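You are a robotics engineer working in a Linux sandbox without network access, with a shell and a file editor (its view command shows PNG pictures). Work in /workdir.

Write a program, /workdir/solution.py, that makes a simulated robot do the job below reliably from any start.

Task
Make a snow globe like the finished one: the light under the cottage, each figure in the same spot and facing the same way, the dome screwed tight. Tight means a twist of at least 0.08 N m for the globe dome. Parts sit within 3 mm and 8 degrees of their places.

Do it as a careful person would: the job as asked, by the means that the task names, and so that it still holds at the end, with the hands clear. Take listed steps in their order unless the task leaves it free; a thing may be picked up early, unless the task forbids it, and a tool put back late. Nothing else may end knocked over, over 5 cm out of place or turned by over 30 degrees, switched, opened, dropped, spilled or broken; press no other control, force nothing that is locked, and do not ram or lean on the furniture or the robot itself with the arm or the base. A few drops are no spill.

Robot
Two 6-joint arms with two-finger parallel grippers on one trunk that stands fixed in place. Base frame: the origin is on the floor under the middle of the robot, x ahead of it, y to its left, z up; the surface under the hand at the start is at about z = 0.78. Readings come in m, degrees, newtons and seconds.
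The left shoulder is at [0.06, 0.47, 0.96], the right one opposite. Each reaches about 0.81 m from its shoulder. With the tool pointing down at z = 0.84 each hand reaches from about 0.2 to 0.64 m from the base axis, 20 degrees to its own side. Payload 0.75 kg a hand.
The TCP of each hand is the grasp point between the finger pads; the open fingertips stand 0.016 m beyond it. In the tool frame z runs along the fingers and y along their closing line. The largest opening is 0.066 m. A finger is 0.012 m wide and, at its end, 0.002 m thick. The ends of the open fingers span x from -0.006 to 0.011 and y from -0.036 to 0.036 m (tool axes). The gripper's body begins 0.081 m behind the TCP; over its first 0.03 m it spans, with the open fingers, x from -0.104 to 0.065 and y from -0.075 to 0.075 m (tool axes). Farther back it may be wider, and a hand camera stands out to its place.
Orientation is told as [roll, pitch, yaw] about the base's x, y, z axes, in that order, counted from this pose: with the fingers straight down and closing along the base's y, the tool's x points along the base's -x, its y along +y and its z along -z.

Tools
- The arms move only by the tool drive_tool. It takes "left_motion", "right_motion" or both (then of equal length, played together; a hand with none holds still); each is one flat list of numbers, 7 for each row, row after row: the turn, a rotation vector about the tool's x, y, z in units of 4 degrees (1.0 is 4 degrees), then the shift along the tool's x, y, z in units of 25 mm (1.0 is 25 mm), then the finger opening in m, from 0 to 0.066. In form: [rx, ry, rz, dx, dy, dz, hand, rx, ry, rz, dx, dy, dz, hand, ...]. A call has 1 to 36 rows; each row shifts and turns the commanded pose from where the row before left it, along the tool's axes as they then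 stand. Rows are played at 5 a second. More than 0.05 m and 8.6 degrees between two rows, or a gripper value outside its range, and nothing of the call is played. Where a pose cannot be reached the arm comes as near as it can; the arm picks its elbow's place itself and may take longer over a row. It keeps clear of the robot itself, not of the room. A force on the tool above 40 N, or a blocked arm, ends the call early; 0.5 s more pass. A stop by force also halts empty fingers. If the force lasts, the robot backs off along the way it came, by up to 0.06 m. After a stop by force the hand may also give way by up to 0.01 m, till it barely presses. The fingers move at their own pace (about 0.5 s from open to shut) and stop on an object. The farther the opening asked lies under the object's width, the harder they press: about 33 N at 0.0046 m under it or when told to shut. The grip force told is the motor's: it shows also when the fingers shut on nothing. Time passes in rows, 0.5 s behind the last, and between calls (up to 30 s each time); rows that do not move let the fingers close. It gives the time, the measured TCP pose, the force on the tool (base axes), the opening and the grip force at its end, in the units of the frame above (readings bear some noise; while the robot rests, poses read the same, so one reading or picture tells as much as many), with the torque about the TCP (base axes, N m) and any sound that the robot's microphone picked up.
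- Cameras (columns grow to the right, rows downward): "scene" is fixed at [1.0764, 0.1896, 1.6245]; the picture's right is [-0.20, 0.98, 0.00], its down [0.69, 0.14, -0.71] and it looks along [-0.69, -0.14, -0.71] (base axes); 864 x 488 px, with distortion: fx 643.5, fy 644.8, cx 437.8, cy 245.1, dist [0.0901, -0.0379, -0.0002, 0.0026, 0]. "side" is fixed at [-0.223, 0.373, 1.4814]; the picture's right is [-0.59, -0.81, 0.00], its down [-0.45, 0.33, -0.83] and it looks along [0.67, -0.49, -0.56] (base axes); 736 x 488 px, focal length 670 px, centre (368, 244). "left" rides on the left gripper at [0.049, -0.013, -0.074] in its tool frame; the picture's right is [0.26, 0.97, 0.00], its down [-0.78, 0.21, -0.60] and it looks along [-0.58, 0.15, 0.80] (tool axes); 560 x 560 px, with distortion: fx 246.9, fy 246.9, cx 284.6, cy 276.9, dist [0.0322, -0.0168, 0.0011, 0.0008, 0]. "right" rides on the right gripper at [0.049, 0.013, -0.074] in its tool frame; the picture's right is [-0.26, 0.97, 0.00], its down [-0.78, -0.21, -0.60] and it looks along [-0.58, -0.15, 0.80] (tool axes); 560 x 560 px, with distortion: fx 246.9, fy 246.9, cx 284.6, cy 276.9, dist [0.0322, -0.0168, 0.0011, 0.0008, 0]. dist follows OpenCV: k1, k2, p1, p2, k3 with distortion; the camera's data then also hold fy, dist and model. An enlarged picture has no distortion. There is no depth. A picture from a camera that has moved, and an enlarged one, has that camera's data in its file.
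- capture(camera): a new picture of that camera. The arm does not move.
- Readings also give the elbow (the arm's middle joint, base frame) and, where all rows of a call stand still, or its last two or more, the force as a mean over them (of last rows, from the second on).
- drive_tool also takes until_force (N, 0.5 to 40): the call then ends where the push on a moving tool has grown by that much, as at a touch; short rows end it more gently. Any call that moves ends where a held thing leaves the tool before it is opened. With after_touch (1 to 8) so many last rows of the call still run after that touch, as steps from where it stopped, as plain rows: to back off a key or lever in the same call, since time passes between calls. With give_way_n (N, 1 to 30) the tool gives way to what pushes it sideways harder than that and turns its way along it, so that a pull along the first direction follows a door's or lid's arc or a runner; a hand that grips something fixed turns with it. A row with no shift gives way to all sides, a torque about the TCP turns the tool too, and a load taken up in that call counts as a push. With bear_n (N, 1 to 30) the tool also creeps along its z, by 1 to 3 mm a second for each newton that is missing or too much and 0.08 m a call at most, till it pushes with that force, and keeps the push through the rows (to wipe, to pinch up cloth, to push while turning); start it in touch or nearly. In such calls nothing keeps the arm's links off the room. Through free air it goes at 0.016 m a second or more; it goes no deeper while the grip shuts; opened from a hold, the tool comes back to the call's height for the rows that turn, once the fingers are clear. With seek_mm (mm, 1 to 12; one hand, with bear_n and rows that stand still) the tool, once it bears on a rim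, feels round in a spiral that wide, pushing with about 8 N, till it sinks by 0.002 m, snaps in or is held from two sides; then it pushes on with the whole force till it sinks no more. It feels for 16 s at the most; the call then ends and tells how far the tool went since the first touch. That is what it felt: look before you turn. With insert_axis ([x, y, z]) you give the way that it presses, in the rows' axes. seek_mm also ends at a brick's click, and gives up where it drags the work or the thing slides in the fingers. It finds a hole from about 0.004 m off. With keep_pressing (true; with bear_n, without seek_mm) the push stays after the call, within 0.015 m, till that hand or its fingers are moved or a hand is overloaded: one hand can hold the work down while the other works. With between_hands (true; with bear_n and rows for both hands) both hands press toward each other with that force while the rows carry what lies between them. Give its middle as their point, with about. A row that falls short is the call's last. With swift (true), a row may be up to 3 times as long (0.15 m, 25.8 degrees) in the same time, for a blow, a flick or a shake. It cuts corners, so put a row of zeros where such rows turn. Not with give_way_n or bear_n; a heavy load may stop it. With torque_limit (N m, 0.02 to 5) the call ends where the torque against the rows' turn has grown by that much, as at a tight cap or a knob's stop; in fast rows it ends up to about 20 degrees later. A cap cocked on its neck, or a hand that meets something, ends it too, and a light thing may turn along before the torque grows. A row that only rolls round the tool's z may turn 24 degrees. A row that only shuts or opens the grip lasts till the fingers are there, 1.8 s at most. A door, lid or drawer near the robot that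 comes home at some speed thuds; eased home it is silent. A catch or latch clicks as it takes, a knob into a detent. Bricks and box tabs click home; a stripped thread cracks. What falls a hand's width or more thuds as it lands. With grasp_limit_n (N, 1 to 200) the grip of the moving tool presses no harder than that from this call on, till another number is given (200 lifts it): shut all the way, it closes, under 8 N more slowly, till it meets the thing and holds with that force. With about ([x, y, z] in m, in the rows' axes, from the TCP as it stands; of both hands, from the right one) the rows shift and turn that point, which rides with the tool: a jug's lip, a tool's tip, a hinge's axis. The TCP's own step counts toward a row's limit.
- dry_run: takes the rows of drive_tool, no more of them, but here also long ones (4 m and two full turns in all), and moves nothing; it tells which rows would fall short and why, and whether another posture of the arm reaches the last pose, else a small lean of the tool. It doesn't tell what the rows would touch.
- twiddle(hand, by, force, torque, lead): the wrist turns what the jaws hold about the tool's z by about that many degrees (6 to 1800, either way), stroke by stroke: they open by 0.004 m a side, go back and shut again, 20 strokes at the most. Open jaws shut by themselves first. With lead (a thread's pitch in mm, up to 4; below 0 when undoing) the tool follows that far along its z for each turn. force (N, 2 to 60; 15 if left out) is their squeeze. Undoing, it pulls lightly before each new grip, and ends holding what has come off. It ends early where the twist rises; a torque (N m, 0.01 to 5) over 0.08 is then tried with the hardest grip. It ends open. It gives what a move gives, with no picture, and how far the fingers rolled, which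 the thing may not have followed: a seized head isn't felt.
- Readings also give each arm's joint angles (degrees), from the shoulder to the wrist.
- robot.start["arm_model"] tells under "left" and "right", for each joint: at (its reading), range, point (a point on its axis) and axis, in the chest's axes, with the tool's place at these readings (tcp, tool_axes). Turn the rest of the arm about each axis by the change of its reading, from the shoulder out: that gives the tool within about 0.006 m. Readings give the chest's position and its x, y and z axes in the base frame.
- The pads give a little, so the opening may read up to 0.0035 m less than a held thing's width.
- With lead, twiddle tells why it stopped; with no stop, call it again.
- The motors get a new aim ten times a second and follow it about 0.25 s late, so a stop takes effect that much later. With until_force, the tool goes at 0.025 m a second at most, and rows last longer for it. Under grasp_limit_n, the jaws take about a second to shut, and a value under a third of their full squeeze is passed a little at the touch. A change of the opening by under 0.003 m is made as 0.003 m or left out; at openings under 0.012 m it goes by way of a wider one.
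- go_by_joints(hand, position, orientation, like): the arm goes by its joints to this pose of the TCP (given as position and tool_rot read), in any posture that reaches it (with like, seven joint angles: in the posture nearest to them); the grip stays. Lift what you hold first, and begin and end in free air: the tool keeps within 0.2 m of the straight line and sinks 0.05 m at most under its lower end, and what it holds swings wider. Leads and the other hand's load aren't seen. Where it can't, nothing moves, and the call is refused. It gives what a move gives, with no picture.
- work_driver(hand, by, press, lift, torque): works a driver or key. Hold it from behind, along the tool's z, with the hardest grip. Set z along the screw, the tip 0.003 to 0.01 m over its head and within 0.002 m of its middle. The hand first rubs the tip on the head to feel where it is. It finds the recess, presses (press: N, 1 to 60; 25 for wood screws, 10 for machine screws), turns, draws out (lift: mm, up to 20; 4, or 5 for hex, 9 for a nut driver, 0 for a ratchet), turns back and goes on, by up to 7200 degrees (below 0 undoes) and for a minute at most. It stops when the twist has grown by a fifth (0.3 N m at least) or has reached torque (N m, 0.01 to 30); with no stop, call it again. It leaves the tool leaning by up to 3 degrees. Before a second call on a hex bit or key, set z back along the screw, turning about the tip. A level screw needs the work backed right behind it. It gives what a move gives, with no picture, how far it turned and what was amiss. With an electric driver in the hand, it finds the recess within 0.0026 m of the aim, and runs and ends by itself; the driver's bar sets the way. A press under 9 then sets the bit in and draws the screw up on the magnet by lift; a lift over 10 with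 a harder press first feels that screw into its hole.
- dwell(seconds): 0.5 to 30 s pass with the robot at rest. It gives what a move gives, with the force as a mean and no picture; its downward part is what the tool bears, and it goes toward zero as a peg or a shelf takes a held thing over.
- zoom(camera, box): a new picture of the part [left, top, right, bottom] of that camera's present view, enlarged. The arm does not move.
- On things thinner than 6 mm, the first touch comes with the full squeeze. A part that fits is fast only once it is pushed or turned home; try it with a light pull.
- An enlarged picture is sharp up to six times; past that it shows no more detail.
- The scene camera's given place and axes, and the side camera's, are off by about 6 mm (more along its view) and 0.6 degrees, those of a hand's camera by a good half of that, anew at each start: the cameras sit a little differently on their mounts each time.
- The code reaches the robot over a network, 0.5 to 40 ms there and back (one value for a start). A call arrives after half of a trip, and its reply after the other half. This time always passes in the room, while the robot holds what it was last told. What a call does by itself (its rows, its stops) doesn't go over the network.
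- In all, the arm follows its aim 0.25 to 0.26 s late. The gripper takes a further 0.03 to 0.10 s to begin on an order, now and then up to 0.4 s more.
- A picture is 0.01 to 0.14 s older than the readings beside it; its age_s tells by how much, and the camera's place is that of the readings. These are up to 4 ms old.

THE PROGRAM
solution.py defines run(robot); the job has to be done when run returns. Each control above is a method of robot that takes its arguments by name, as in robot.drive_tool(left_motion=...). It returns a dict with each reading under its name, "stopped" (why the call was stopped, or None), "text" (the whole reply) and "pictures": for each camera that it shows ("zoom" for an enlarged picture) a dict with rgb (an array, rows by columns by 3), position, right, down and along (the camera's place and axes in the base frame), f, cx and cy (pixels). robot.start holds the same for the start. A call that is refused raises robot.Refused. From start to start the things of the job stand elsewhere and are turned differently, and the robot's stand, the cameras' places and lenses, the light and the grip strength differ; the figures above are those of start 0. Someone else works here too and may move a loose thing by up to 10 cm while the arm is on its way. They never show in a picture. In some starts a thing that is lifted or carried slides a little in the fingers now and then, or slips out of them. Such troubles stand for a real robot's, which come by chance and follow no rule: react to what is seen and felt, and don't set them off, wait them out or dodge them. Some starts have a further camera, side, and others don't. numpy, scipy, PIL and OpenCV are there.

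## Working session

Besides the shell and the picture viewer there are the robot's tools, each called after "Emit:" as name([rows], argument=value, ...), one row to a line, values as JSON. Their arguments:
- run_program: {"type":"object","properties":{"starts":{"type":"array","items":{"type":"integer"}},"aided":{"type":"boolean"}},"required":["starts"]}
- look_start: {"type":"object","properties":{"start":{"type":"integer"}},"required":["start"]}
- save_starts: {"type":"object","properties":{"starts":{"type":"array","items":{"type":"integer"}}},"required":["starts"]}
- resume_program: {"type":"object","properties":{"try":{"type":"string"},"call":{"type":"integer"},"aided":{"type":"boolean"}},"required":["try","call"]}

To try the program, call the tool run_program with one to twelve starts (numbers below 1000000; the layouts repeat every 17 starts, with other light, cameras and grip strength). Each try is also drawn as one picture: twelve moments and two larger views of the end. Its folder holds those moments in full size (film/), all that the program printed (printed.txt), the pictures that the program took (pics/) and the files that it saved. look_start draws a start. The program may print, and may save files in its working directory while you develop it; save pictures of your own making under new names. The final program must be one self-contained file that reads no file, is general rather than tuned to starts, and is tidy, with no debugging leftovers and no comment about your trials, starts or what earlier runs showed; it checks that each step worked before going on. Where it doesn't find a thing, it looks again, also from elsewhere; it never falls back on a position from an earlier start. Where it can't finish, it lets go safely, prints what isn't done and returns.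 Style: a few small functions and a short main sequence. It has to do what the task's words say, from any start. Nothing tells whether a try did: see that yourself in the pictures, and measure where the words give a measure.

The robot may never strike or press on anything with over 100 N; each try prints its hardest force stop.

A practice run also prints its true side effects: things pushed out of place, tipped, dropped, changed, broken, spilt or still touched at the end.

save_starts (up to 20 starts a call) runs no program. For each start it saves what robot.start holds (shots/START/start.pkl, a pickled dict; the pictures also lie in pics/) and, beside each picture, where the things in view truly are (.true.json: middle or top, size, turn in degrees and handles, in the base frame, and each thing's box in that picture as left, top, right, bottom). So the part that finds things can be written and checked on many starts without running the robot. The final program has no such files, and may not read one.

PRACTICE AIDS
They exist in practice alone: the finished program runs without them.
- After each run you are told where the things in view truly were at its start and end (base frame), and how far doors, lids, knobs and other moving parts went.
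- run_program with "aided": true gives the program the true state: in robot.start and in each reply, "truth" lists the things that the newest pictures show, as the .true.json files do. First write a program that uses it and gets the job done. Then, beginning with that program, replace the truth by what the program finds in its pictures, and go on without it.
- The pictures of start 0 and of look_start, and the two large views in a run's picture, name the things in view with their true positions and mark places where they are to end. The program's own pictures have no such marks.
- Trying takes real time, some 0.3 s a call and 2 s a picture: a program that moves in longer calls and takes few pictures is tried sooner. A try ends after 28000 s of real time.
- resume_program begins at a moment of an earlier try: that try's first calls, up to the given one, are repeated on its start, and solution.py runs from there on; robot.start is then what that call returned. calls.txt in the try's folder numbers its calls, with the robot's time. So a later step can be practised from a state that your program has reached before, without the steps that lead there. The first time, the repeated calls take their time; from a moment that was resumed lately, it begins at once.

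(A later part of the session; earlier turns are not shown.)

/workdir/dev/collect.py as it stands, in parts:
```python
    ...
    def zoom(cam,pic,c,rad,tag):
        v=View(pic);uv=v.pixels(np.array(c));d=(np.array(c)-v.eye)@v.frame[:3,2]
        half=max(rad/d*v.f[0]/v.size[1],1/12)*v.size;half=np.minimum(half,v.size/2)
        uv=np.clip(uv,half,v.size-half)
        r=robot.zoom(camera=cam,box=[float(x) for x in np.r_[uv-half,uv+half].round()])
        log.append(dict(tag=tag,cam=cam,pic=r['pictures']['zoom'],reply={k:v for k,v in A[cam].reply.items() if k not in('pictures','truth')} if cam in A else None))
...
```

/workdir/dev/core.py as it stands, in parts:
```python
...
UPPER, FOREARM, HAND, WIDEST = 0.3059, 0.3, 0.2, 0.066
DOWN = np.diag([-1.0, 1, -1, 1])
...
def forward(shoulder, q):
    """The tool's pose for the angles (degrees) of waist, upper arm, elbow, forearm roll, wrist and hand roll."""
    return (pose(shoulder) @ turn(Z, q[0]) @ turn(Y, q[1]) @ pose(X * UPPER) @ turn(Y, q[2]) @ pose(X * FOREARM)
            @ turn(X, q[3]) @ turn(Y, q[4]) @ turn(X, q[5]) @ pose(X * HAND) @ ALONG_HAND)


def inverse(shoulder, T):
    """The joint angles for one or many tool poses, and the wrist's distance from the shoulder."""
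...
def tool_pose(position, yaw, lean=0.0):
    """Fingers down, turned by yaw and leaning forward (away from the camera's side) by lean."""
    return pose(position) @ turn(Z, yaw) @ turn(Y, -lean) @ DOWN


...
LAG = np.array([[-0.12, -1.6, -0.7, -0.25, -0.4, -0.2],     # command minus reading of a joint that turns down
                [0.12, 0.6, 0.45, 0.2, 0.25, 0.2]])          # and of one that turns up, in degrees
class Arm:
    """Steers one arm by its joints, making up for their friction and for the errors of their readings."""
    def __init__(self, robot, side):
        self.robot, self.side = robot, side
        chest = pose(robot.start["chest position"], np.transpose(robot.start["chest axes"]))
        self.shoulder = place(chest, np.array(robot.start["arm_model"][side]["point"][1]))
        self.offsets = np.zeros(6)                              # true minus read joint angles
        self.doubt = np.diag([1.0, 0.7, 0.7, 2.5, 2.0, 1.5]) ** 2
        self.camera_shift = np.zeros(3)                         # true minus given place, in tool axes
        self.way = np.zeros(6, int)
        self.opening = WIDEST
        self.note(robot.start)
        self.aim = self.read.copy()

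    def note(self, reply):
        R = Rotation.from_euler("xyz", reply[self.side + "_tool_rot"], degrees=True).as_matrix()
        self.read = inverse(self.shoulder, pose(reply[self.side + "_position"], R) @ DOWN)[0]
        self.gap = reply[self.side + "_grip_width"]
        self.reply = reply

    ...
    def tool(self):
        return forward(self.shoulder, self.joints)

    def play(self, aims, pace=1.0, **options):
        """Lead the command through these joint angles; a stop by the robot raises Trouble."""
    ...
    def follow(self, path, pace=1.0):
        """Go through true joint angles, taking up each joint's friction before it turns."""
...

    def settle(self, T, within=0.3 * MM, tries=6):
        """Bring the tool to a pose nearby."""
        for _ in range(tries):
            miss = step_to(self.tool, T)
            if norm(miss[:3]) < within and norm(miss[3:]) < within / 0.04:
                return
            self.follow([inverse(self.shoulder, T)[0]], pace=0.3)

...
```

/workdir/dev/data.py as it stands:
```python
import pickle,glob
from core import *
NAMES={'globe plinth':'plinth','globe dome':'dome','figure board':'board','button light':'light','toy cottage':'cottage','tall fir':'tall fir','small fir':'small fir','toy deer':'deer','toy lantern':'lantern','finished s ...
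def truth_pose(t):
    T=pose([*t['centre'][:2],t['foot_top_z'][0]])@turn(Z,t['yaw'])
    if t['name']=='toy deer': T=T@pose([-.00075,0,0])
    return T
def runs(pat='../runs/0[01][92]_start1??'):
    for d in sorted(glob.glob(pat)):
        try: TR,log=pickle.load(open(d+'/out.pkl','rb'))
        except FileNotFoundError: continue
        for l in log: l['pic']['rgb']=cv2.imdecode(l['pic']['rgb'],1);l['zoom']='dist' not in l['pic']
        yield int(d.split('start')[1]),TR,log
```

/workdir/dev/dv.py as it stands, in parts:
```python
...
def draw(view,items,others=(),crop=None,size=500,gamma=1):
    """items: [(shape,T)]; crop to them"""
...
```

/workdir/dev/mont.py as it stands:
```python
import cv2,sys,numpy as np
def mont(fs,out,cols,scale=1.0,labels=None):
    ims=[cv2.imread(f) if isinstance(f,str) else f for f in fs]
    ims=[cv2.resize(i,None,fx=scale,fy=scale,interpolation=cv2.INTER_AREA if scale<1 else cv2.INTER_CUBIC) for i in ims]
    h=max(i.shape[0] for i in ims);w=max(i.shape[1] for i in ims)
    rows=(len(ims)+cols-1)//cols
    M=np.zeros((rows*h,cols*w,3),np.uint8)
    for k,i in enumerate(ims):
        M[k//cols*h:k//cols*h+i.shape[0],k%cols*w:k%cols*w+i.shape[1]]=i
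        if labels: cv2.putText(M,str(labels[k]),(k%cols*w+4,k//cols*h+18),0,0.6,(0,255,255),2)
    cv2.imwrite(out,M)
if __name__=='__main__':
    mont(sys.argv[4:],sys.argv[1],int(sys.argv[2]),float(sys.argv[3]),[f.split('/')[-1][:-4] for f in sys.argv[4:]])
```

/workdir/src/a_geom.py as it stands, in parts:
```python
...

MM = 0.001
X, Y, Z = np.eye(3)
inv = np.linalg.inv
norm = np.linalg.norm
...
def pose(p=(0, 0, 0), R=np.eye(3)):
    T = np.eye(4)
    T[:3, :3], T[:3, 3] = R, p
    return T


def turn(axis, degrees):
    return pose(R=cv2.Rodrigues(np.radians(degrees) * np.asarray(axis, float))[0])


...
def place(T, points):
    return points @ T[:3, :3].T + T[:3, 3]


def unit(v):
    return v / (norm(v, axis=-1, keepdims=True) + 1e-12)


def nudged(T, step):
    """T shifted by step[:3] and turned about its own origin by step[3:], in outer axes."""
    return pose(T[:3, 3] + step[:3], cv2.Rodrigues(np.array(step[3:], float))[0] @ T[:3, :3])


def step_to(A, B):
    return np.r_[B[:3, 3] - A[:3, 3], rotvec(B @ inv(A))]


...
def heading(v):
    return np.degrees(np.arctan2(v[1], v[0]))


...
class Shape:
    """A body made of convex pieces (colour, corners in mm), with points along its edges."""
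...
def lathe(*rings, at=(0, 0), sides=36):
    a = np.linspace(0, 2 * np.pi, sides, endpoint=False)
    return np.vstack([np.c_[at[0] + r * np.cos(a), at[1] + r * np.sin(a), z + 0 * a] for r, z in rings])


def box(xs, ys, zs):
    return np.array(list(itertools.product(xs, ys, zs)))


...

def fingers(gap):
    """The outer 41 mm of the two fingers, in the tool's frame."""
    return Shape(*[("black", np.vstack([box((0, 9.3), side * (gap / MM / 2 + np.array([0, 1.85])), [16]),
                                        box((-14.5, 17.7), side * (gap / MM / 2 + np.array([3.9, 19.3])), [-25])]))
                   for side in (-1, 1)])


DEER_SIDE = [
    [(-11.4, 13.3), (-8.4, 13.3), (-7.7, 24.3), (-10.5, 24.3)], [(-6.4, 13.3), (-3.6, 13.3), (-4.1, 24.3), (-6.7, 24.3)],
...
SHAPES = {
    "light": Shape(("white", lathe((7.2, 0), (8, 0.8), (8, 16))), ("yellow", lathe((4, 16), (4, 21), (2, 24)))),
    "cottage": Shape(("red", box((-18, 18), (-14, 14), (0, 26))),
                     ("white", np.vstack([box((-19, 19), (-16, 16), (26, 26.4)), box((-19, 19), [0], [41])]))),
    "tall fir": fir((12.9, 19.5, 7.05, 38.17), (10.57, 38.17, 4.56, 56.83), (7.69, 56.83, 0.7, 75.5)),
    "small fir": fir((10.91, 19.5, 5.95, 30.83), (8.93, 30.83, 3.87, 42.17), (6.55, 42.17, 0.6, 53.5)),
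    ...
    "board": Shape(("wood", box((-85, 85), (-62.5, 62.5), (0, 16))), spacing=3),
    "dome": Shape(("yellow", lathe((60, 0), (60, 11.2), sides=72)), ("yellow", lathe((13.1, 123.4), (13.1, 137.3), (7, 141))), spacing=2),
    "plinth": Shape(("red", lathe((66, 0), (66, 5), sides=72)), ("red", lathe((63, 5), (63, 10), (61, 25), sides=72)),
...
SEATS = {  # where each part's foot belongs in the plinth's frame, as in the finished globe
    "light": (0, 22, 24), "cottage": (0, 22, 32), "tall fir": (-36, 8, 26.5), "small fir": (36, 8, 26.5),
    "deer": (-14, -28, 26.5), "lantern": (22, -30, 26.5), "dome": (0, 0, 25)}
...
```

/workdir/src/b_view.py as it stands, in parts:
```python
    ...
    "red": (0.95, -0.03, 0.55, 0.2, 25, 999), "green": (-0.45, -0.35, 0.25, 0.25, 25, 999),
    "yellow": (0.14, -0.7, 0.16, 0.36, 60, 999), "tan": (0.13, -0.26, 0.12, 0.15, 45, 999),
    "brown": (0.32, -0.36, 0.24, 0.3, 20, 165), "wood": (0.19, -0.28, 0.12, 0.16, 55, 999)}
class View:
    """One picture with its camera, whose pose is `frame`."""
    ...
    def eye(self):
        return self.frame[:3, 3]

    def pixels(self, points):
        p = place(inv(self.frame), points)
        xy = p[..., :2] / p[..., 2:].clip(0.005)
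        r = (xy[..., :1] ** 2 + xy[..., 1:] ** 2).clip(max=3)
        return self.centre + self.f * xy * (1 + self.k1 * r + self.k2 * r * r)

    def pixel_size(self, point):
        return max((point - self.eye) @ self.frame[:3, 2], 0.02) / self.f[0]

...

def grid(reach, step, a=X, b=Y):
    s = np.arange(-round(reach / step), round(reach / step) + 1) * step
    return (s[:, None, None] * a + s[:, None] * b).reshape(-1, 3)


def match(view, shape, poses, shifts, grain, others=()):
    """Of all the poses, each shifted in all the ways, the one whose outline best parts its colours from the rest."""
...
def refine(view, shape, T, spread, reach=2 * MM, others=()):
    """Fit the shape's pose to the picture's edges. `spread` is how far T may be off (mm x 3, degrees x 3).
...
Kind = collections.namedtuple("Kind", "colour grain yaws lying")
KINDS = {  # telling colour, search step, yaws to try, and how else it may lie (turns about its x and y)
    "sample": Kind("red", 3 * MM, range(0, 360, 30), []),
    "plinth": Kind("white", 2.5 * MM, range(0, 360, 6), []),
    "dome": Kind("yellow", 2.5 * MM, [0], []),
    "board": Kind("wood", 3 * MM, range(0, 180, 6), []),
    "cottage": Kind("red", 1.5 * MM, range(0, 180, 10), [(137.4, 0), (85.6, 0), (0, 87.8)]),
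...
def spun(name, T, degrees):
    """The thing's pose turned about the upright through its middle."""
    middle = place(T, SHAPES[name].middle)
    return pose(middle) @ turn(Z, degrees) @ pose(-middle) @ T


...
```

View /workdir/dev/m1.png

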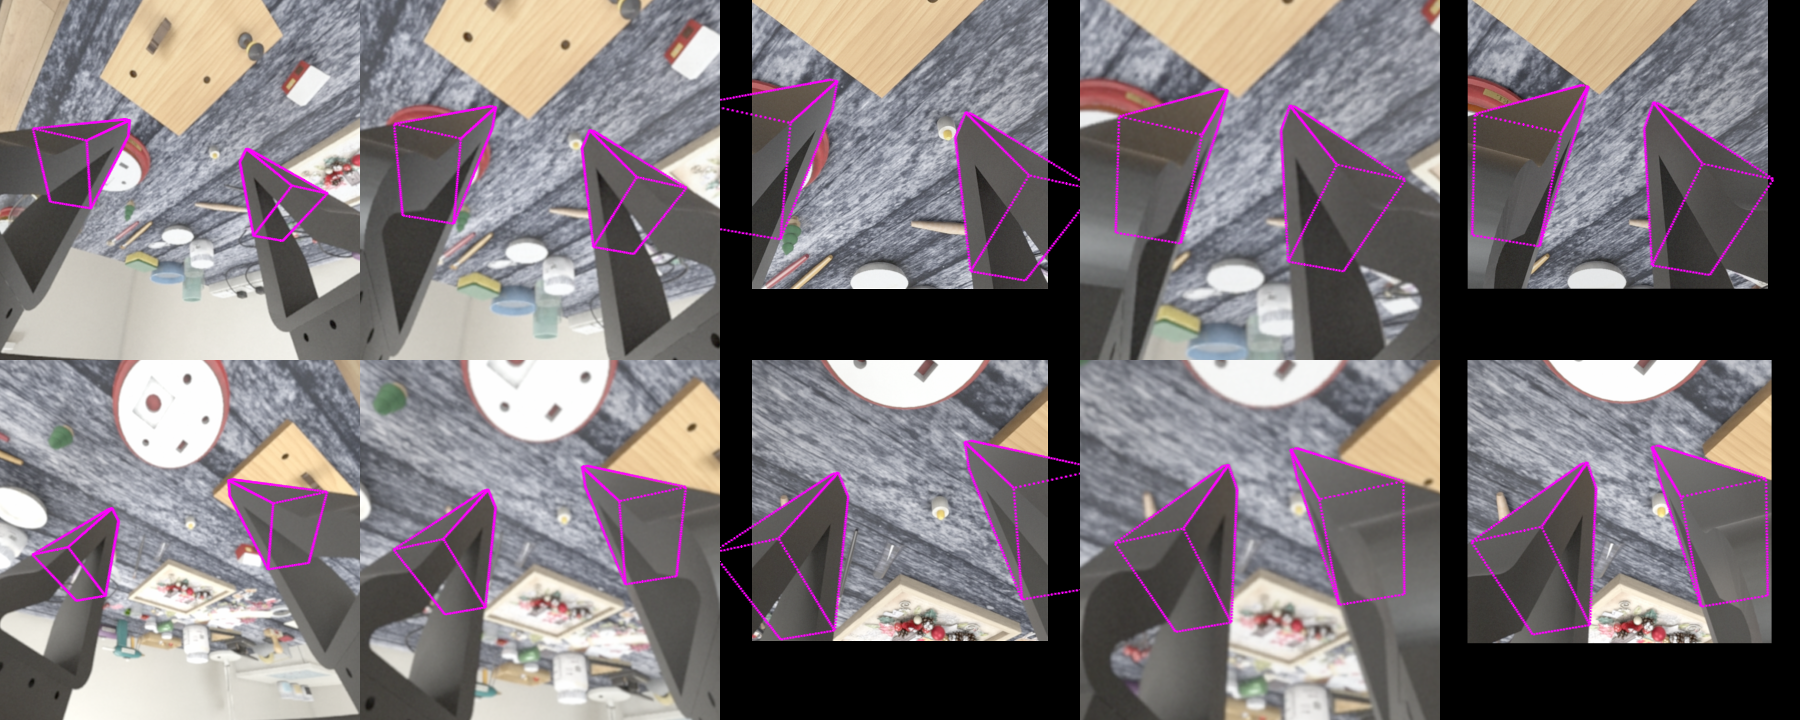

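```bash
cd /workdir; python3 - <<'E'
s=open('src/b_view.py').read()
s=s.replace('''    "yellow": (0.14, -0.7, 0.16, 0.36, 60, 999), "tan"''','''    "yellow": (0.12, -0.72, 0.16, 0.33, 80, 999), "gold": (0.15, -0.6, 0.16, 0.35, 45, 999),
    "tan"''').replace('"dome": Kind("yellow"','"dome": Kind("gold"')
open('src/b_view.py','w').write(s)
s=open('src/a_geom.py').read()
s=s.replace('"dome": Shape(("yellow", lathe((60, 0), (60, 11.2), sides=72)), ("yellow",','"dome": Shape(("gold", lathe((60, 0), (60, 11.2), sides=72)), ("gold",')
s=s.replace("MM = 0.001\n","MM, TABLE = 0.001, 0.78\n")
a=s.index("def fingers(gap)");b=s.index("DEER_SIDE")
s=s[:a]+'''FINGER = np.array([[16, 0, 9.3, 0, 1.85], [-25, -14.5, 17.7, 3.9, 19.3], [-75, -22, 34, 3, 32]])  # z, x span, y span


def fingers(gap, stages=2):
    """The two fingers in the tool's frame; with one stage, only their well-known outer ends."""
    cuts = [[box((a, b), side * (gap / MM / 2 + np.array([c, d])), [z]) for z, a, b, c, d in FINGER] for side in (-1, 1)]
    return Shape(*[("black", np.vstack(cut[k:k + 2])) for cut in cuts for k in range(stages)], spacing=stages ** 4)


'''+s[b:]
open('src/a_geom.py','w').write(s)
E
cat > src/e_plan.py <<'E'


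# ---------------------------------------------------------------- planning

LIMITS = np.array([[-170, -170, 15, -130, 12, -170], [170, -11, 150, 130, 122, 170]])
GLASS = [lathe((r, 0), (r, z)) for r, z in ((60, 92), (52, 108), (38, 122))]
BODY = np.array([[x, y, -98, 19] for x in np.linspace(-88, 52, 6) for y in np.linspace(-58, 58, 5)]
                + [[0, 0, z, 42] for z in (-140, -170, -200)] + [[49, 0, -80, 20]]) * MM


class Room:
    """The things as a height map that tells how much free space there is beside any point."""

    def __init__(self, things, without=None):
        prisms = [place(T, np.array(corners) * MM) for name, T in things.items() if name != without
                  for corners in [c for _, c in SHAPES[name].pieces]
                  + [c + Z * 25 * (name == "sample") for c in GLASS if name in ("dome", "sample")]]
        height = np.full((900, 450), TABLE, np.float32)
        for corners in sorted(prisms, key=lambda c: c[:, 2].max()):
            cv2.fillConvexPoly(height, cv2.convexHull(self.cells(corners)), round(corners[:, 2].max(), 3))
        self.levels = np.unique(height)
        self.gaps = np.array([(2 * cv2.distanceTransform(np.uint8(height < level), cv2.DIST_L2, 3)).clip(0, 250).astype(np.uint8)
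                              for level in [*self.levels, 9]])

    @staticmethod
    def cells(points):
        return np.round((points[..., :2] + [0, 0.9]) / (2 * MM)).clip(0, [449, 899]).astype(np.int32)

    def clearance(self, centres, radii, headroom):
        """The least gap (mm) beside any ball of each set of balls."""
        cell = self.cells(centres)
        level = np.searchsorted(self.levels, centres[..., 2] - radii - headroom)
        return (self.gaps[level, cell[..., 1], cell[..., 0]] - radii / MM).min(-1)


def arm_balls(arm, tools, gap, load=np.zeros((0, 3))):
    """Balls that cover fingers, hand, forearm and load at each of the tool's poses."""
    balls = [*BODY, *np.c_[load, np.zeros(len(load))]]
    for z in (16, 13, 9, 4, -2, -9, -17, -25, -40, -55, -70):
        a, b, c, d = (np.interp(-z, -FINGER[:, 0], column) for column in FINGER[:, 1:].T)
        r = (d - c) / 2
        balls += [np.array([x, side * (gap / MM / 2 + c + r), min(z, 16 - r), r]) * MM
                  for x in np.linspace(a + r, b - r, 3) for side in (-1, 1)]
    balls = np.array(balls)
    waist, upper = np.radians(inverse(arm.shoulder, tools)[0][:, :2].T)
    elbow = arm.shoulder + UPPER * np.c_[np.cos(waist) * np.cos(upper), np.sin(waist) * np.cos(upper), -np.sin(upper)]
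    wrist = tools[:, :3, 3] - HAND * tools[:, :3, 2]
    forearm = np.linspace(elbow, wrist, 7, axis=1)
    hand = balls[:, :3] @ tools[:, :3, :3].transpose(0, 2, 1) + tools[:, None, :3, 3]
    return np.concatenate([hand, forearm], 1), np.r_[balls[:, 3], [35 * MM] * 7]


def strain(arm, room, tools, gap, rise):
    """How awkward each tool pose is, with the way straight up from it; infinite where it cannot be had."""
    cost = np.zeros(len(tools))
    for height in (0, rise, 0.5 * rise, 0.2 * rise):
        k = np.flatnonzero(np.isfinite(cost))
        raised = pose(height * Z) @ tools[k]
        q = inverse(arm.shoulder, raised)[0]
        slack = np.minimum(q - LIMITS[0], LIMITS[1] - q).min(1)
        cost[k[slack <= 0]] = np.inf
        k, raised, slack = k[slack > 0], raised[slack > 0], slack[slack > 0]
        if len(k) == 0:
            break
        free = room.clearance(*arm_balls(arm, raised, gap), 1.5 * MM)
        cost[k] = np.maximum(cost[k], np.where(free > 1.5, 8 / (slack + 2) + 12 / free.clip(1), np.inf))
    return cost


def travel(arm, room, goal, load=np.zeros((0, 3))):
    """Swing the arm to the joint angles `goal`, no higher than it takes to pass over everything."""
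    start = arm.joints
    ends = [forward(arm.shoulder, q)[:3, 3] for q in (start, goal)]
    for height in np.arange(min(p[2] for p in ends), 1.2, 0.015):
        lifts = [np.degrees(max(height - p[2], 0) / norm((p - arm.shoulder)[:2])) for p in ends]
        over = [(q + lift * np.array([0, -1, 0, 0, np.cos(np.radians(q[3])), 0])).clip(*LIMITS)
                for q, lift in zip((start, goal), lifts)]
        tools = np.array([forward(arm.shoulder, q) for q in np.linspace(*over, 40)])
        if room.clearance(*arm_balls(arm, tools, arm.gap, load), 15 * MM).min() > 15:
            break
    arm.follow([*over, goal], pace=0.6 if len(load) else 1.0)
E
python3 - <<'E'
s=open('/workdir/src/d_arm.py').read()
a=s.index("    def settle(")
s=s[:a]+'''    def glide(self, T, pace=0.4):
        """Go to a pose in a straight line."""
        start = self.tool
        step = step_to(start, T)
        shares = np.linspace(0, 1, int(norm(step[:3]) / 0.02) + 2)[1:]
        self.follow([inverse(self.shoulder, nudged(start, s * step))[0] for s in shares], pace)

    def nudge(self, shift):
        """Shift the tool a little with the three big joints alone, which answer more finely than the wrist."""
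        rates = np.array([forward(self.shoulder, self.joints + 0.1 * e)[:3, 3] - self.tool[:3, 3] for e in np.eye(6)[:3]]) / 0.1
        turns = np.linalg.solve(rates.T, shift)
        edge = self.read[:3] + 0.8 * LAG[(turns > 0).astype(int), range(3)] + 0.2 * LAG.mean(0)[:3]
        slack = np.where(turns > 0, np.maximum(edge - self.aim[:3], 0), np.minimum(edge - self.aim[:3], 0))
        eager = (abs(turns) * norm(rates, axis=1) / MM).clip(max=1)
        aim = self.aim + np.r_[turns + eager * slack, 0, 0, 0]
        self.play([aim, aim])

    def settle(self, position, within, tries=8):
        """Bring the tool's centre to a point nearby; sideways errors count twice as much as those in height."""
        for _ in range(tries):
            miss = position - self.tool[:3, 3]
            if norm(miss * [1, 1, 0.5]) < within:
                return
            self.nudge(miss)

    def grip(self, opening, **options):
        self.opening = float(np.clip(opening, 0, WIDEST))
        self.play([self.aim] * 3, **options)

    def look(self, point=None, radius=None):
        """A picture from the hand's camera, enlarged round the point if one is given."""
        picture = self.robot.capture(camera=self.side)["pictures"][self.side] if point is None else None
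        if picture is None:
            self.lens.frame = self.tool @ pose(self.camera_shift) @ self.mount
            picture = enlarged(self.robot, self.side, self.lens, point, radius)
        view = View(picture)
        view.frame = self.tool @ pose(self.camera_shift) @ inv(forward(self.base, self.read)) @ view.frame
        return view

    def find_fingers(self):
        """Learn where the camera truly sits from how it sees the fingers."""
        found = []
        for opening in (WIDEST, 0.058, 0.05, 0.042):
            self.grip(opening)
            view = self.look(self.tool[:3, 3], 0.055)
            view.frame = inv(self.tool) @ view.frame
            tips, (right, down, along) = fingers(self.gap, 1), view.frame[:3, :3].T
            T = match(view, tips, [pose(d * MM * along) for d in range(-9, 10, 3)], grid(11 * MM, MM, right, down), MM)[1]
            for reach in (2.5 * MM, MM):
                T = refine(view, tips, T, (4, 4, 4, 0.3, 0.3, 0.3), reach)[0]
            found.append(T[:3, 3])
        self.camera_shift -= np.median(found, 0)

    def calibrate(self, T):
        """Learn the joints' offsets from a thing, seen at pose T, that truly stands level on the table."""
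        own = inv(self.tool) @ T
        miss = lambda q: (forward(self.shoulder, q) @ own)[[0, 1, 2], [2, 2, 3]] - [0, 0, TABLE]
        H = np.array([miss(self.joints + 0.1 * e) - miss(self.joints) for e in np.eye(6)]).T / 0.1
        self.doubt += 0.1 ** 2 * np.eye(6)
        gain = self.doubt @ H.T @ inv(H @ self.doubt @ H.T + np.diag([0.005, 0.005, 0.5 * MM]) ** 2)
        self.offsets -= gain @ miss(self.joints)
        self.doubt -= gain @ H @ self.doubt
        return self.tool @ own
'''
s=s.replace('''        self.shoulder = place(chest, np.array(robot.start["arm_model"][side]["point"][1]))
''','''        self.base = place(chest, np.array(robot.start["arm_model"][side]["point"][1]))
        self.shoulder = self.base.copy()                        # where it is in the scene camera's reckoning
''').replace('''        self.aim = self.read.copy()
''','''        self.aim = self.read.copy()
        self.lens = View(robot.start["pictures"][side])
        self.mount = inv(self.tool) @ self.lens.frame
''').replace("self.read = inverse(self.shoulder, pose(","self.read = inverse(self.base, pose(")
open('/workdir/src/d_arm.py','w').write(s)
s=open('/workdir/src/b_view.py').read()
s=s.replace('''def grid(''','''def enlarged(robot, camera, view, point, radius):
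    """A new picture of the part of the camera's view that holds a ball round the point."""
    half = view.size * np.clip(radius / view.pixel_size(point) / view.size[1], 1 / 12, 1 / 2)
    centre = view.pixels(point).clip(half, view.size - half)
    return robot.zoom(camera=camera, box=np.r_[centre - half, centre + half].round().tolist())["pictures"]["zoom"]


def grid(''')
open('/workdir/src/b_view.py','w').write(s)
E
python3 dev/build.py
cat > dev/ex.py <<'E'
import sys,os,pickle
from core import *
from data import NAMES,truth_pose
from dv import draw
np.set_printoptions(precision=2,suppress=True,linewidth=170,floatmode='fixed')
F=open('log.txt','w');N=[0]
def log(*a): print(*a,file=F,flush=True)
def snap(tag,view,items,others=()):
    N[0]+=1;cv2.imwrite(f'v{N[0]:02d}_{tag}.png',draw(view,items,others,crop=False,size=560))
def truth(r): return {NAMES[t['name']]:truth_pose(t) for t in r['truth'] if t['name'] in NAMES}
PARK={'left':np.array([10,-105,105,0,75,0.]),'right':np.array([-15,-105,105,0,75,0.])}
PAD=np.array([4.5,0,11])*MM
def hold(h,yaw,lean,x=0): return pose([x*MM,0,h*MM])@turn(Z,yaw)@turn(Y,-lean)@DOWN@pose(-PAD)
def up(T,mm): return pose(Z*mm*MM)@T
def sight(arm,name,T,reach,others=(),spread=(5,5,2,.7,.7,5),yaws=(0,),tag=''):
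    sh,k=SHAPES[name],KINDS[name]
    v=arm.look(place(T,sh.middle),sh.radius+reach+5*MM)
    others=[(fingers(arm.gap),arm.tool),*others]
    if reach>2*MM: T=match(v,sh,[spun(name,T,y) for y in yaws],grid(reach,k.grain),k.grain,others)[1]
    T,q=refine(v,sh,T,spread,1.5*k.grain,others)
    snap(name+tag,v,[(sh,T)],others)
    return T,q
def start(robot,side='right'):
    A={h:Arm(robot,h) for h in('left','right')}
    th=truth(robot.start)
    for h,a in A.items(): travel(a,Room(th),PARK[h])
    th.update(truth(robot.capture(camera='scene')))
    a=A[side];c=th['plinth'][:3,3]
    T=tool_pose(c+Z*.14,heading(c-a.shoulder),12)
    travel(a,Room(th),inverse(a.shoulder,T)[0].clip(*LIMITS));a.find_fingers();log('camera',a.camera_shift/MM)
    for k in range(2):
        T,q=sight(a,'plinth',th['plinth'],(.03,.005)[k],spread=(9,9,9,5,5,5),yaws=(-4,0,4))
        T=a.calibrate(T);log('plinth',q,step_to(th['plinth'],T)*[1e3,1e3,1e3,57,57,57],a.offsets)
        d=(th['plinth']-T)[:3,3]*[1,1,0];a.shoulder+=d;th['plinth']=pose(d)@T
    return a,th
def inhand(a,name,H,v,others=()):
    import copy
    w=copy.copy(v);w.frame=inv(a.tool)@v.frame
    o=[(fingers(a.gap),np.eye(4)),*[(s,inv(a.tool)@U) for s,U in others]]
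    return refine(w,SHAPES[name],H,(3,1.5,3,3,5,3),1.5*MM,o)
def best(a,th,name,T,h,yaws,leans,gap,rise,x=0):
    G=[hold(h,y,l,x) for y in yaws for l in leans];L=[l for y in yaws for l in leans]
    c=strain(a,Room(th,name),T@np.array(G),gap,rise)+((np.array(L)-12)/25)**2
    return G[c.argmin()],c.min()
def pick(a,th,name,G,width,rise,force=25):
    sh=SHAPES[name];T=th[name];o=[(SHAPES['board'],th['board'])]
    a.opening=min(width+.018,WIDEST)
    travel(a,Room(th),inverse(a.shoulder,up(T@G,rise))[0])
    T,q=sight(a,name,T,.02,o);log('seen',name,round(q,2),(T-th[name])[:3,3]/MM)
    a.glide(up(T@G,rise-5));a.glide(up(T@G,12));a.settle(up(T@G,12)[:3,3],1.5*MM)
    T0=T;T,q=sight(a,name,T,.003,o);log('seen',name,round(q,2),(T-T0)[:3,3]/MM)
    a.glide(T@G);t=a.reply['time'];a.settle((T@G)[:3,3],.8*MM);log('at',step_to(a.tool,T@G)*[1e3,1e3,1e3,57,57,57],round(a.reply['time']-t,1))
    H=inv(a.tool)@T
    a.grip(0,grasp_limit_n=force);log('gap',a.gap,a.reply[a.side+'_finger_force'])
    a.glide(up(a.tool,25),.15)
    v=a.look(place(a.tool@H,sh.middle),sh.radius+.01);H2,q=inhand(a,name,H,v);snap('inhand',v,[(sh,a.tool@H2)],[(fingers(a.gap),a.tool)])
    log('inhand',round(q,2),step_to(H,H2)*[1e3,1e3,1e3,57,57,57],a.gap)
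    del th[name]
    return H2
def both(a,th,name,H,tag=''):
    sh=SHAPES[name];v=a.look(place(th['plinth'],np.array([0,0,.04]))*.5+.5*place(a.tool@H,sh.middle),.065)
    o=[(fingers(a.gap),a.tool),(sh,a.tool@H)]
    T=match(v,SHAPES['plinth'],[th['plinth']],grid(5*MM,1.25*MM),1.5*MM,o)[1]
    T,q=refine(v,SHAPES['plinth'],T,(4,4,3,1.5,1.5,3),2.5*MM,o)
    th['plinth']=T
    H2,q2=inhand(a,name,H,v,[(SHAPES['plinth'],T)])
    snap('both'+tag,v,[(SHAPES['plinth'],T),(sh,a.tool@H2)],o[:1])
    rel=inv(T@pose(np.array(SEATS[name])*MM))@a.tool@H2
    log(' both',tag,round(q,2),round(q2,2),'rel',rel[:3,3]/MM,'tilt',rel[:2,2]*57,'H moved',step_to(H,H2)*[1e3,1e3,1e3,57,57,57],'pl',T[:3,3]/MM)
    return H2
E
cat > solution.py <<'E'
import sys
sys.path.insert(0,'/workdir/dev')
from ex import *
def run(robot):
    a,th=start(robot)
    name,h,w='small fir',21,.022
    G,c=best(a,th,name,th[name],h,range(0,360,15),[15],w+.018,.06);log('cost',c)
    H=pick(a,th,name,G,w,60)
    seat=lambda:th['plinth']@pose(np.array(SEATS[name])*MM)
    G2,c=best(a,th,name,seat(),h,range(0,360,15),[15],w+.01,.06);log('cost',c)
    spin=G2@inv(G)
    goal=lambda mm,d=0:pose(Z*mm*MM+d)@seat()@spin@inv(H)
    travel(a,Room(th),inverse(a.shoulder,goal(35))[0],place(H,SHAPES[name].corners[::9]))
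    H=both(a,th,name,H);th['plinth']=a.calibrate(th['plinth'])
    rad=unit((seat()[:3,3]-a.shoulder)*[1,1,0]);tan=np.cross(Z,rad)
    for d in (0*rad,1.2*rad,1.2*tan,-2*rad,-2*tan):
        d=d*MM;log('--- offset',d/MM@np.c_[rad,tan])
        a.glide(goal(20));a.glide(goal(15));H=both(a,th,name,H,'hi')
        p=lambda mm:a.tool[:3,3]+(seat()[:3,3]+Z*mm*MM+d-(a.tool@H)[:3,3])
        t=a.reply['time'];a.settle(p(12),.4*MM,12);log('settled in',round(a.reply['time']-t,1));H=both(a,th,name,H,'lo')
        for mm in (10,8,6,4,2,0):
            e=p(mm)-a.tool[:3,3];e[2]=-2*MM;a.nudge(e)
            log('   ',mm,(a.tool[:3,3]-p(0))/MM@np.c_[rad,tan,Z],'lag',a.aim-a.read,a.reply['right_ft_force'])
        H=both(a,th,name,H,'in')
        a.glide(up(a.tool,14),.2)
E
```

```text
(no output)
```

Emit:
run_program(starts=[106], aided=true)

```text
start 106: the program ran to its end; ended at 147 s after 145 calls; force stops 0; side effects: globe small fir is still touched; picture: runs/013_start106/film.png
truly, at the start (base frame, m): globe plinth middle [0.38, -0.177, 0.798], turned -93.0 degrees; button light middle [0.461, -0.064, 0.792], turned 61.0 degrees; toy cottage middle [0.368, 0.146, 0.8], turned -46.0 degrees; tall fir middle [0.502, -0.263, 0.818], turned -57.0 degrees; small fir middle [0.513, -0.187, 0.807], turned 140.0 degrees; toy deer middle [0.332, 0.012, 0.81], turned -89.0 degrees; toy lantern middle [0.401, 0.069, 0.819], turned -89.0 degrees; globe dome middle [0.334, -0.36, 0.85], turned 131.0 degrees; figure board middle [0.367, 0.013, 0.788], turned -89.0 degrees; fox card middle [0.579, 0.227, 0.781], turned -48.0 degrees; frosted paper sprig middle [0.604, 0.251, 0.78], turned 45.0 degrees; clear wrapper middle [0.587, -0.078, 0.785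], its own corners [[0.553, -0.074, 0.78], [0.561, -0.099, 0.78], [0.62, -0.075, 0.78], [0.615, -0.061, 0.781]], 72% lying open; paper deer cutout middle [0.627, 0.232, 0.781], turned 23.0 degrees; paper hat cutout middle [0.576, 0.328, 0.781], turned 101.0 degrees; paper baubles cutout middle [0.627, 0.307, 0.782], turned -131.0 degrees; plywood sledge shape middle [0.611, 0.342, 0.783], turned 70.0 degrees
truly, at the end (base frame, m): globe plinth middle [0.381, -0.174, 0.798], turned -91.0 degrees; button light middle [0.461, -0.064, 0.792], turned 61.0 degrees; toy cottage middle [0.368, 0.146, 0.8], turned -46.0 degrees; tall fir middle [0.502, -0.263, 0.818], turned -57.0 degrees; small fir middle [0.392, -0.208, 0.859], turned 117.0 degrees; toy deer middle [0.332, 0.012, 0.81], turned -89.0 degrees; toy lantern middle [0.401, 0.069, 0.819], turned -89.0 degrees; globe dome middle [0.334, -0.36, 0.85], turned 131.0 degrees; figure board middle [0.367, 0.013, 0.788], turned -89.0 degrees; clear wrapper middle [0.587, -0.078, 0.785], its own corners [[0.553, -0.074, 0.78], [0.561, -0.099, 0.78], [0.62, -0.075, 0.78], [0.615, -0.061, 0.781]], 72% lying open; paste spatula middle [0.676, -0.156, 0.787], turned -147.0 degrees; small sorting dish middle [0.625, -0.34, 0.793], turned -90.0 degrees; fine paintbrush middle [0.65, -0.1, 0.783], turned 23.0 degrees; soft dusting brush middle [0.524, -0.46, 0.785], turned -87.0 degrees; flat paintbrush middle [0.559, -0.45, 0.785], turned -82.0 degrees; finished snow globe middle [0.395, -0.548, 0.863], turned -75.0 degrees
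/workdir/dev/core.py:535: RuntimeWarning: overflow encountered in multiply
  self.gaps = np.array([(2 * cv2.distanceTransform(np.uint8(height < level), cv2.DIST_L2, 3)).clip(0, 250).astype(np.uint8)
```

```bash
cd /workdir; d=$(ls -d runs/* | tail -1); cat $d/log.txt; cd $d; python3 ../../dev/mont.py ../../dev/m1.png 5 .6 $(ls v*.png | sed 's/ /?/g' | head -15)
```

```text
camera [1.63 5.91 0.44]
plinth 0.7224144107586052 [ 2.62  1.06  0.11 -0.03  0.02 -1.35] [ 0.00  0.20  0.08  0.43 -1.45  0.04]
plinth 0.6971201253579566 [-0.50 -0.52 -0.20  0.15 -0.12  0.05] [ 0.01  0.17  0.08  0.41 -1.27  0.03]
cost 0.6700758813508163
seen small fir 0.74 [1.91 3.74 0.33]
seen small fir 0.62 [-0.82  0.29 -0.76]
at [-0.90 -0.39 -0.40 -0.30  0.03  0.05] 7.8
gap 0.0203 23.1
inhand 0.5 [-0.15  1.15 -0.25  1.32 -0.86 -0.65] 0.0203
cost 0.37099877372848383
 both  0.72 0.42 rel [ 1.55 -2.09 34.69] tilt [-0.08  0.75] H moved [ 0.23  0.63 -0.35  0.12 -0.34 -0.17] pl [ 384.11 -173.79  780.50]
--- offset [0.00 0.00]
 both hi 0.81 0.49 rel [-0.23  0.64 15.51] tilt [ 0.62 -0.02] H moved [-0.47 -0.21  0.11 -0.08  0.08 -0.29] pl [ 380.86 -174.26  779.97]
settled in 11.6
 both lo 0.83 0.49 rel [-2.31  1.21 12.28] tilt [ 0.73 -0.13] H moved [ 0.05  0.19  0.50 -0.05  0.19  0.05] pl [ 381.20 -174.51  779.73]
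    10 [-0.01  0.26 10.75] lag [-0.12  0.54  0.32 -0.22  0.08  0.18] [2.2, 3.3, 4.1]
    8 [ 1.33 -0.08  8.62] lag [-0.14  0.30 -0.01 -0.14 -0.07 -0.05] [-8.9, -8.3, 1.9]
    6 [0.70 0.01 7.92] lag [-0.05  0.53  0.40 -0.21 -0.04 -0.13] [-2.1, -1.9, 4.0]
    4 [-0.36 -0.02  5.71] lag [-0.03  0.60  0.25 -0.22  0.12 -0.11] [1.3, 3.4, 6.2]
    2 [ 0.41 -0.17  3.48] lag [-0.03  0.43 -0.37 -0.18 -0.02 -0.15] [-6.4, -4.9, 2.3]
    0 [ 0.69 -0.38  3.38] lag [ 0.03  0.73 -0.47 -0.10  0.08 -0.19] [-7.1, -5.9, 4.7]
 both in 0.86 0.46 rel [-0.32  0.35  3.68] tilt [0.11 0.24] H moved [ 0.67  0.04 -0.26 -0.14  0.16  0.14] pl [ 381.27 -174.03  779.52]
--- offset [1.20 0.00]
 both hi 0.83 0.51 rel [ 2.19 -0.57 14.12] tilt [-0.68  0.09] H moved [-0.57  0.26  0.12  0.13 -0.55 -0.16] pl [ 382.04 -172.88  779.82]
settled in 7.8
 both lo 0.82 0.48 rel [-0.64  1.41 12.03] tilt [-0.05 -0.19] H moved [-0.10 -0.15  0.00 -0.07  0.14 -0.12] pl [ 381.90 -172.63  779.77]
    10 [-0.00 -0.65 11.71] lag [ 0.08  0.60 -0.04 -0.22  0.26  0.23] [-2.3, -1.1, 3.8]
    8 [ 0.00 -0.63  9.90] lag [ 0.19  0.62 -0.43 -0.24  0.25  0.31] [-9.9, -9.8, 0.3]
    6 [ 1.58 -0.34  9.39] lag [ 0.23  0.68 -0.31 -0.20  0.22  0.17] [-9.8, -11.0, 1.9]
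    4 [ 1.18 -0.37  9.46] lag [ 0.17  0.78  0.61  0.02 -0.01 -0.03] [-6.5, -8.2, 5.5]
    2 [ 1.20 -0.44  9.36] lag [ 0.18  0.98  0.70  0.17  0.03 -0.16] [1.2, -0.4, 9.4]
    0 [ 1.09 -0.49  9.35] lag [0.27 1.18 0.82 0.15 0.02 0.15] [3.9, 2.1, 13.4]
 both in 0.84 0.52 rel [-1.48  1.79  9.11] tilt [-0.16 -0.10] H moved [ 0.49 -0.34  0.25 -0.11  0.47  0.01] pl [ 381.80 -172.71  779.62]
--- offset [0.00 1.20]
 both hi 0.83 0.49 rel [-0.92  0.96 14.67] tilt [ 0.08 -0.44] H moved [-0.42  0.35 -0.27 -0.14 -0.20  0.05] pl [ 381.83 -172.92  779.62]
settled in 5.0
 both lo 0.8 0.49 rel [-0.68 -1.02 11.53] tilt [ 0.03 -0.15] H moved [ 0.26  0.16 -0.13 -0.16  0.26 -0.05] pl [ 381.79 -172.79  779.66]
    10 [ 2.52  0.01 11.94] lag [-0.05  0.54 -0.29 -0.07  0.19  0.25] [-7.5, -8.6, 1.3]
    8 [-0.33 -0.70  9.60] lag [ 0.06  0.49  0.33 -0.02  0.20  0.25] [1.1, 2.1, 5.7]
    6 [0.46 0.06 8.49] lag [ 0.12  0.55 -0.46 -0.11  0.11  0.13] [-9.1, -10.4, 1.2]
    4 [ 0.80 -0.84  8.35] lag [ 0.16  0.55 -0.07 -0.01 -0.35  0.18] [-12.3, -13.3, 5.0]
    2 [ 0.94 -1.07  8.25] lag [ 0.30  0.80  0.09  0.05 -0.26  0.06] [1.3, 0.5, 9.0]
    0 [ 0.96 -1.47  8.04] lag [ 0.39  1.00  0.29  0.30 -0.25 -0.02] [-8.2, -10.2, 8.7]
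 both in 0.83 0.44 rel [-0.27  0.51  7.73] tilt [-0.58 -0.04] H moved [ 0.05 -0.27  0.25  0.05  0.17 -0.01] pl [ 381.96 -172.71  779.73]
--- offset [-2.00 -0.00]
 both hi 0.84 0.51 rel [-0.56 -0.04 13.98] tilt [-0.39  0.15] H moved [-0.43  0.03 -0.18  0.10 -0.38  0.00] pl [ 382.04 -172.73  779.80]
settled in 11.6
 both lo 0.78 0.48 rel [ 1.08 -1.26 12.07] tilt [-0.59  0.17] H moved [ 0.03  0.17  0.01 -0.14 -0.06 -0.18] pl [ 381.92 -172.54  779.71]
    10 [ 0.21 -0.72  9.75] lag [-0.02  0.34 -0.03 -0.20 -0.05  0.03] [-10.0, -8.5, 1.9]
    8 [ 1.73 -0.40  9.04] lag [ 0.15  0.37  0.04 -0.21 -0.12  0.04] [-10.2, -10.0, 0.2]
    6 [ 1.32 -0.58  7.65] lag [ 0.23  0.49  0.31 -0.13  0.22  0.22] [-2.9, -2.5, 3.4]
    4 [ 0.69 -0.48  7.05] lag [ 0.33  0.68  0.36 -0.17  0.30  0.30] [4.2, 3.2, 6.5]
    2 [-0.82 -0.03  3.62] lag [ 0.38  0.47  0.40 -0.30  0.22  0.23] [-4.3, -5.8, 1.8]
    0 [1.30 0.05 2.39] lag [ 0.29  0.33 -0.19 -0.18 -0.04  0.06] [-10.8, -12.7, 1.2]
 both in 0.84 0.42 rel [-0.17  0.25  2.28] tilt [-0.48  0.66] H moved [ 0.38  0.02  0.18 -0.17  0.74  0.10] pl [ 381.51 -172.73  779.48]
--- offset [-0.00 -2.00]
 both hi 0.8 0.45 rel [ 0.38 -0.43 14.05] tilt [-0.47 -0.04] H moved [ 0.02 -0.15 -0.36  0.02 -0.66 -0.24] pl [ 382.15 -170.87  779.79]
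settled in 11.6
 both lo 0.83 0.53 rel [ 2.36  1.20 11.62] tilt [-0.74 -0.01] H moved [-0.16 -0.01  0.16  0.08 -0.07  0.04] pl [ 382.19 -170.79  779.68]
    10 [ 3.61 -0.09 11.82] lag [ 0.17  0.25  0.16 -0.24 -0.21  0.04] [-9.2, -10.6, 0.3]
    8 [ 1.11 -0.48  9.70] lag [ 0.25 -0.71  0.51 -0.22 -0.07  0.43] [8.1, 7.5, -0.6]
    6 [ 0.53 -0.16  9.20] lag [ 0.31  0.57  0.54 -0.28 -0.05  0.41] [-8.1, -7.4, 2.7]
    4 [ 0.53 -0.16  9.20] lag [ 0.34  0.85  0.54 -0.28 -0.05  0.41] [0.2, -0.1, 8.7]
    2 [ 0.54 -0.23  9.19] lag [ 0.31  1.13  0.50 -0.14 -0.03  0.29] [-4.3, -4.7, 9.8]
    0 [ 0.54 -0.23  9.19] lag [ 0.35  1.40  0.50 -0.14 -0.03  0.29] [0.5, -0.1, 13.9]
 both in 0.81 0.49 rel [1.50 1.73 9.11] tilt [-0.63  0.11] H moved [-0.04 -0.05  0.04 -0.06  0.30  0.07] pl [ 382.28 -170.75  779.71]
```

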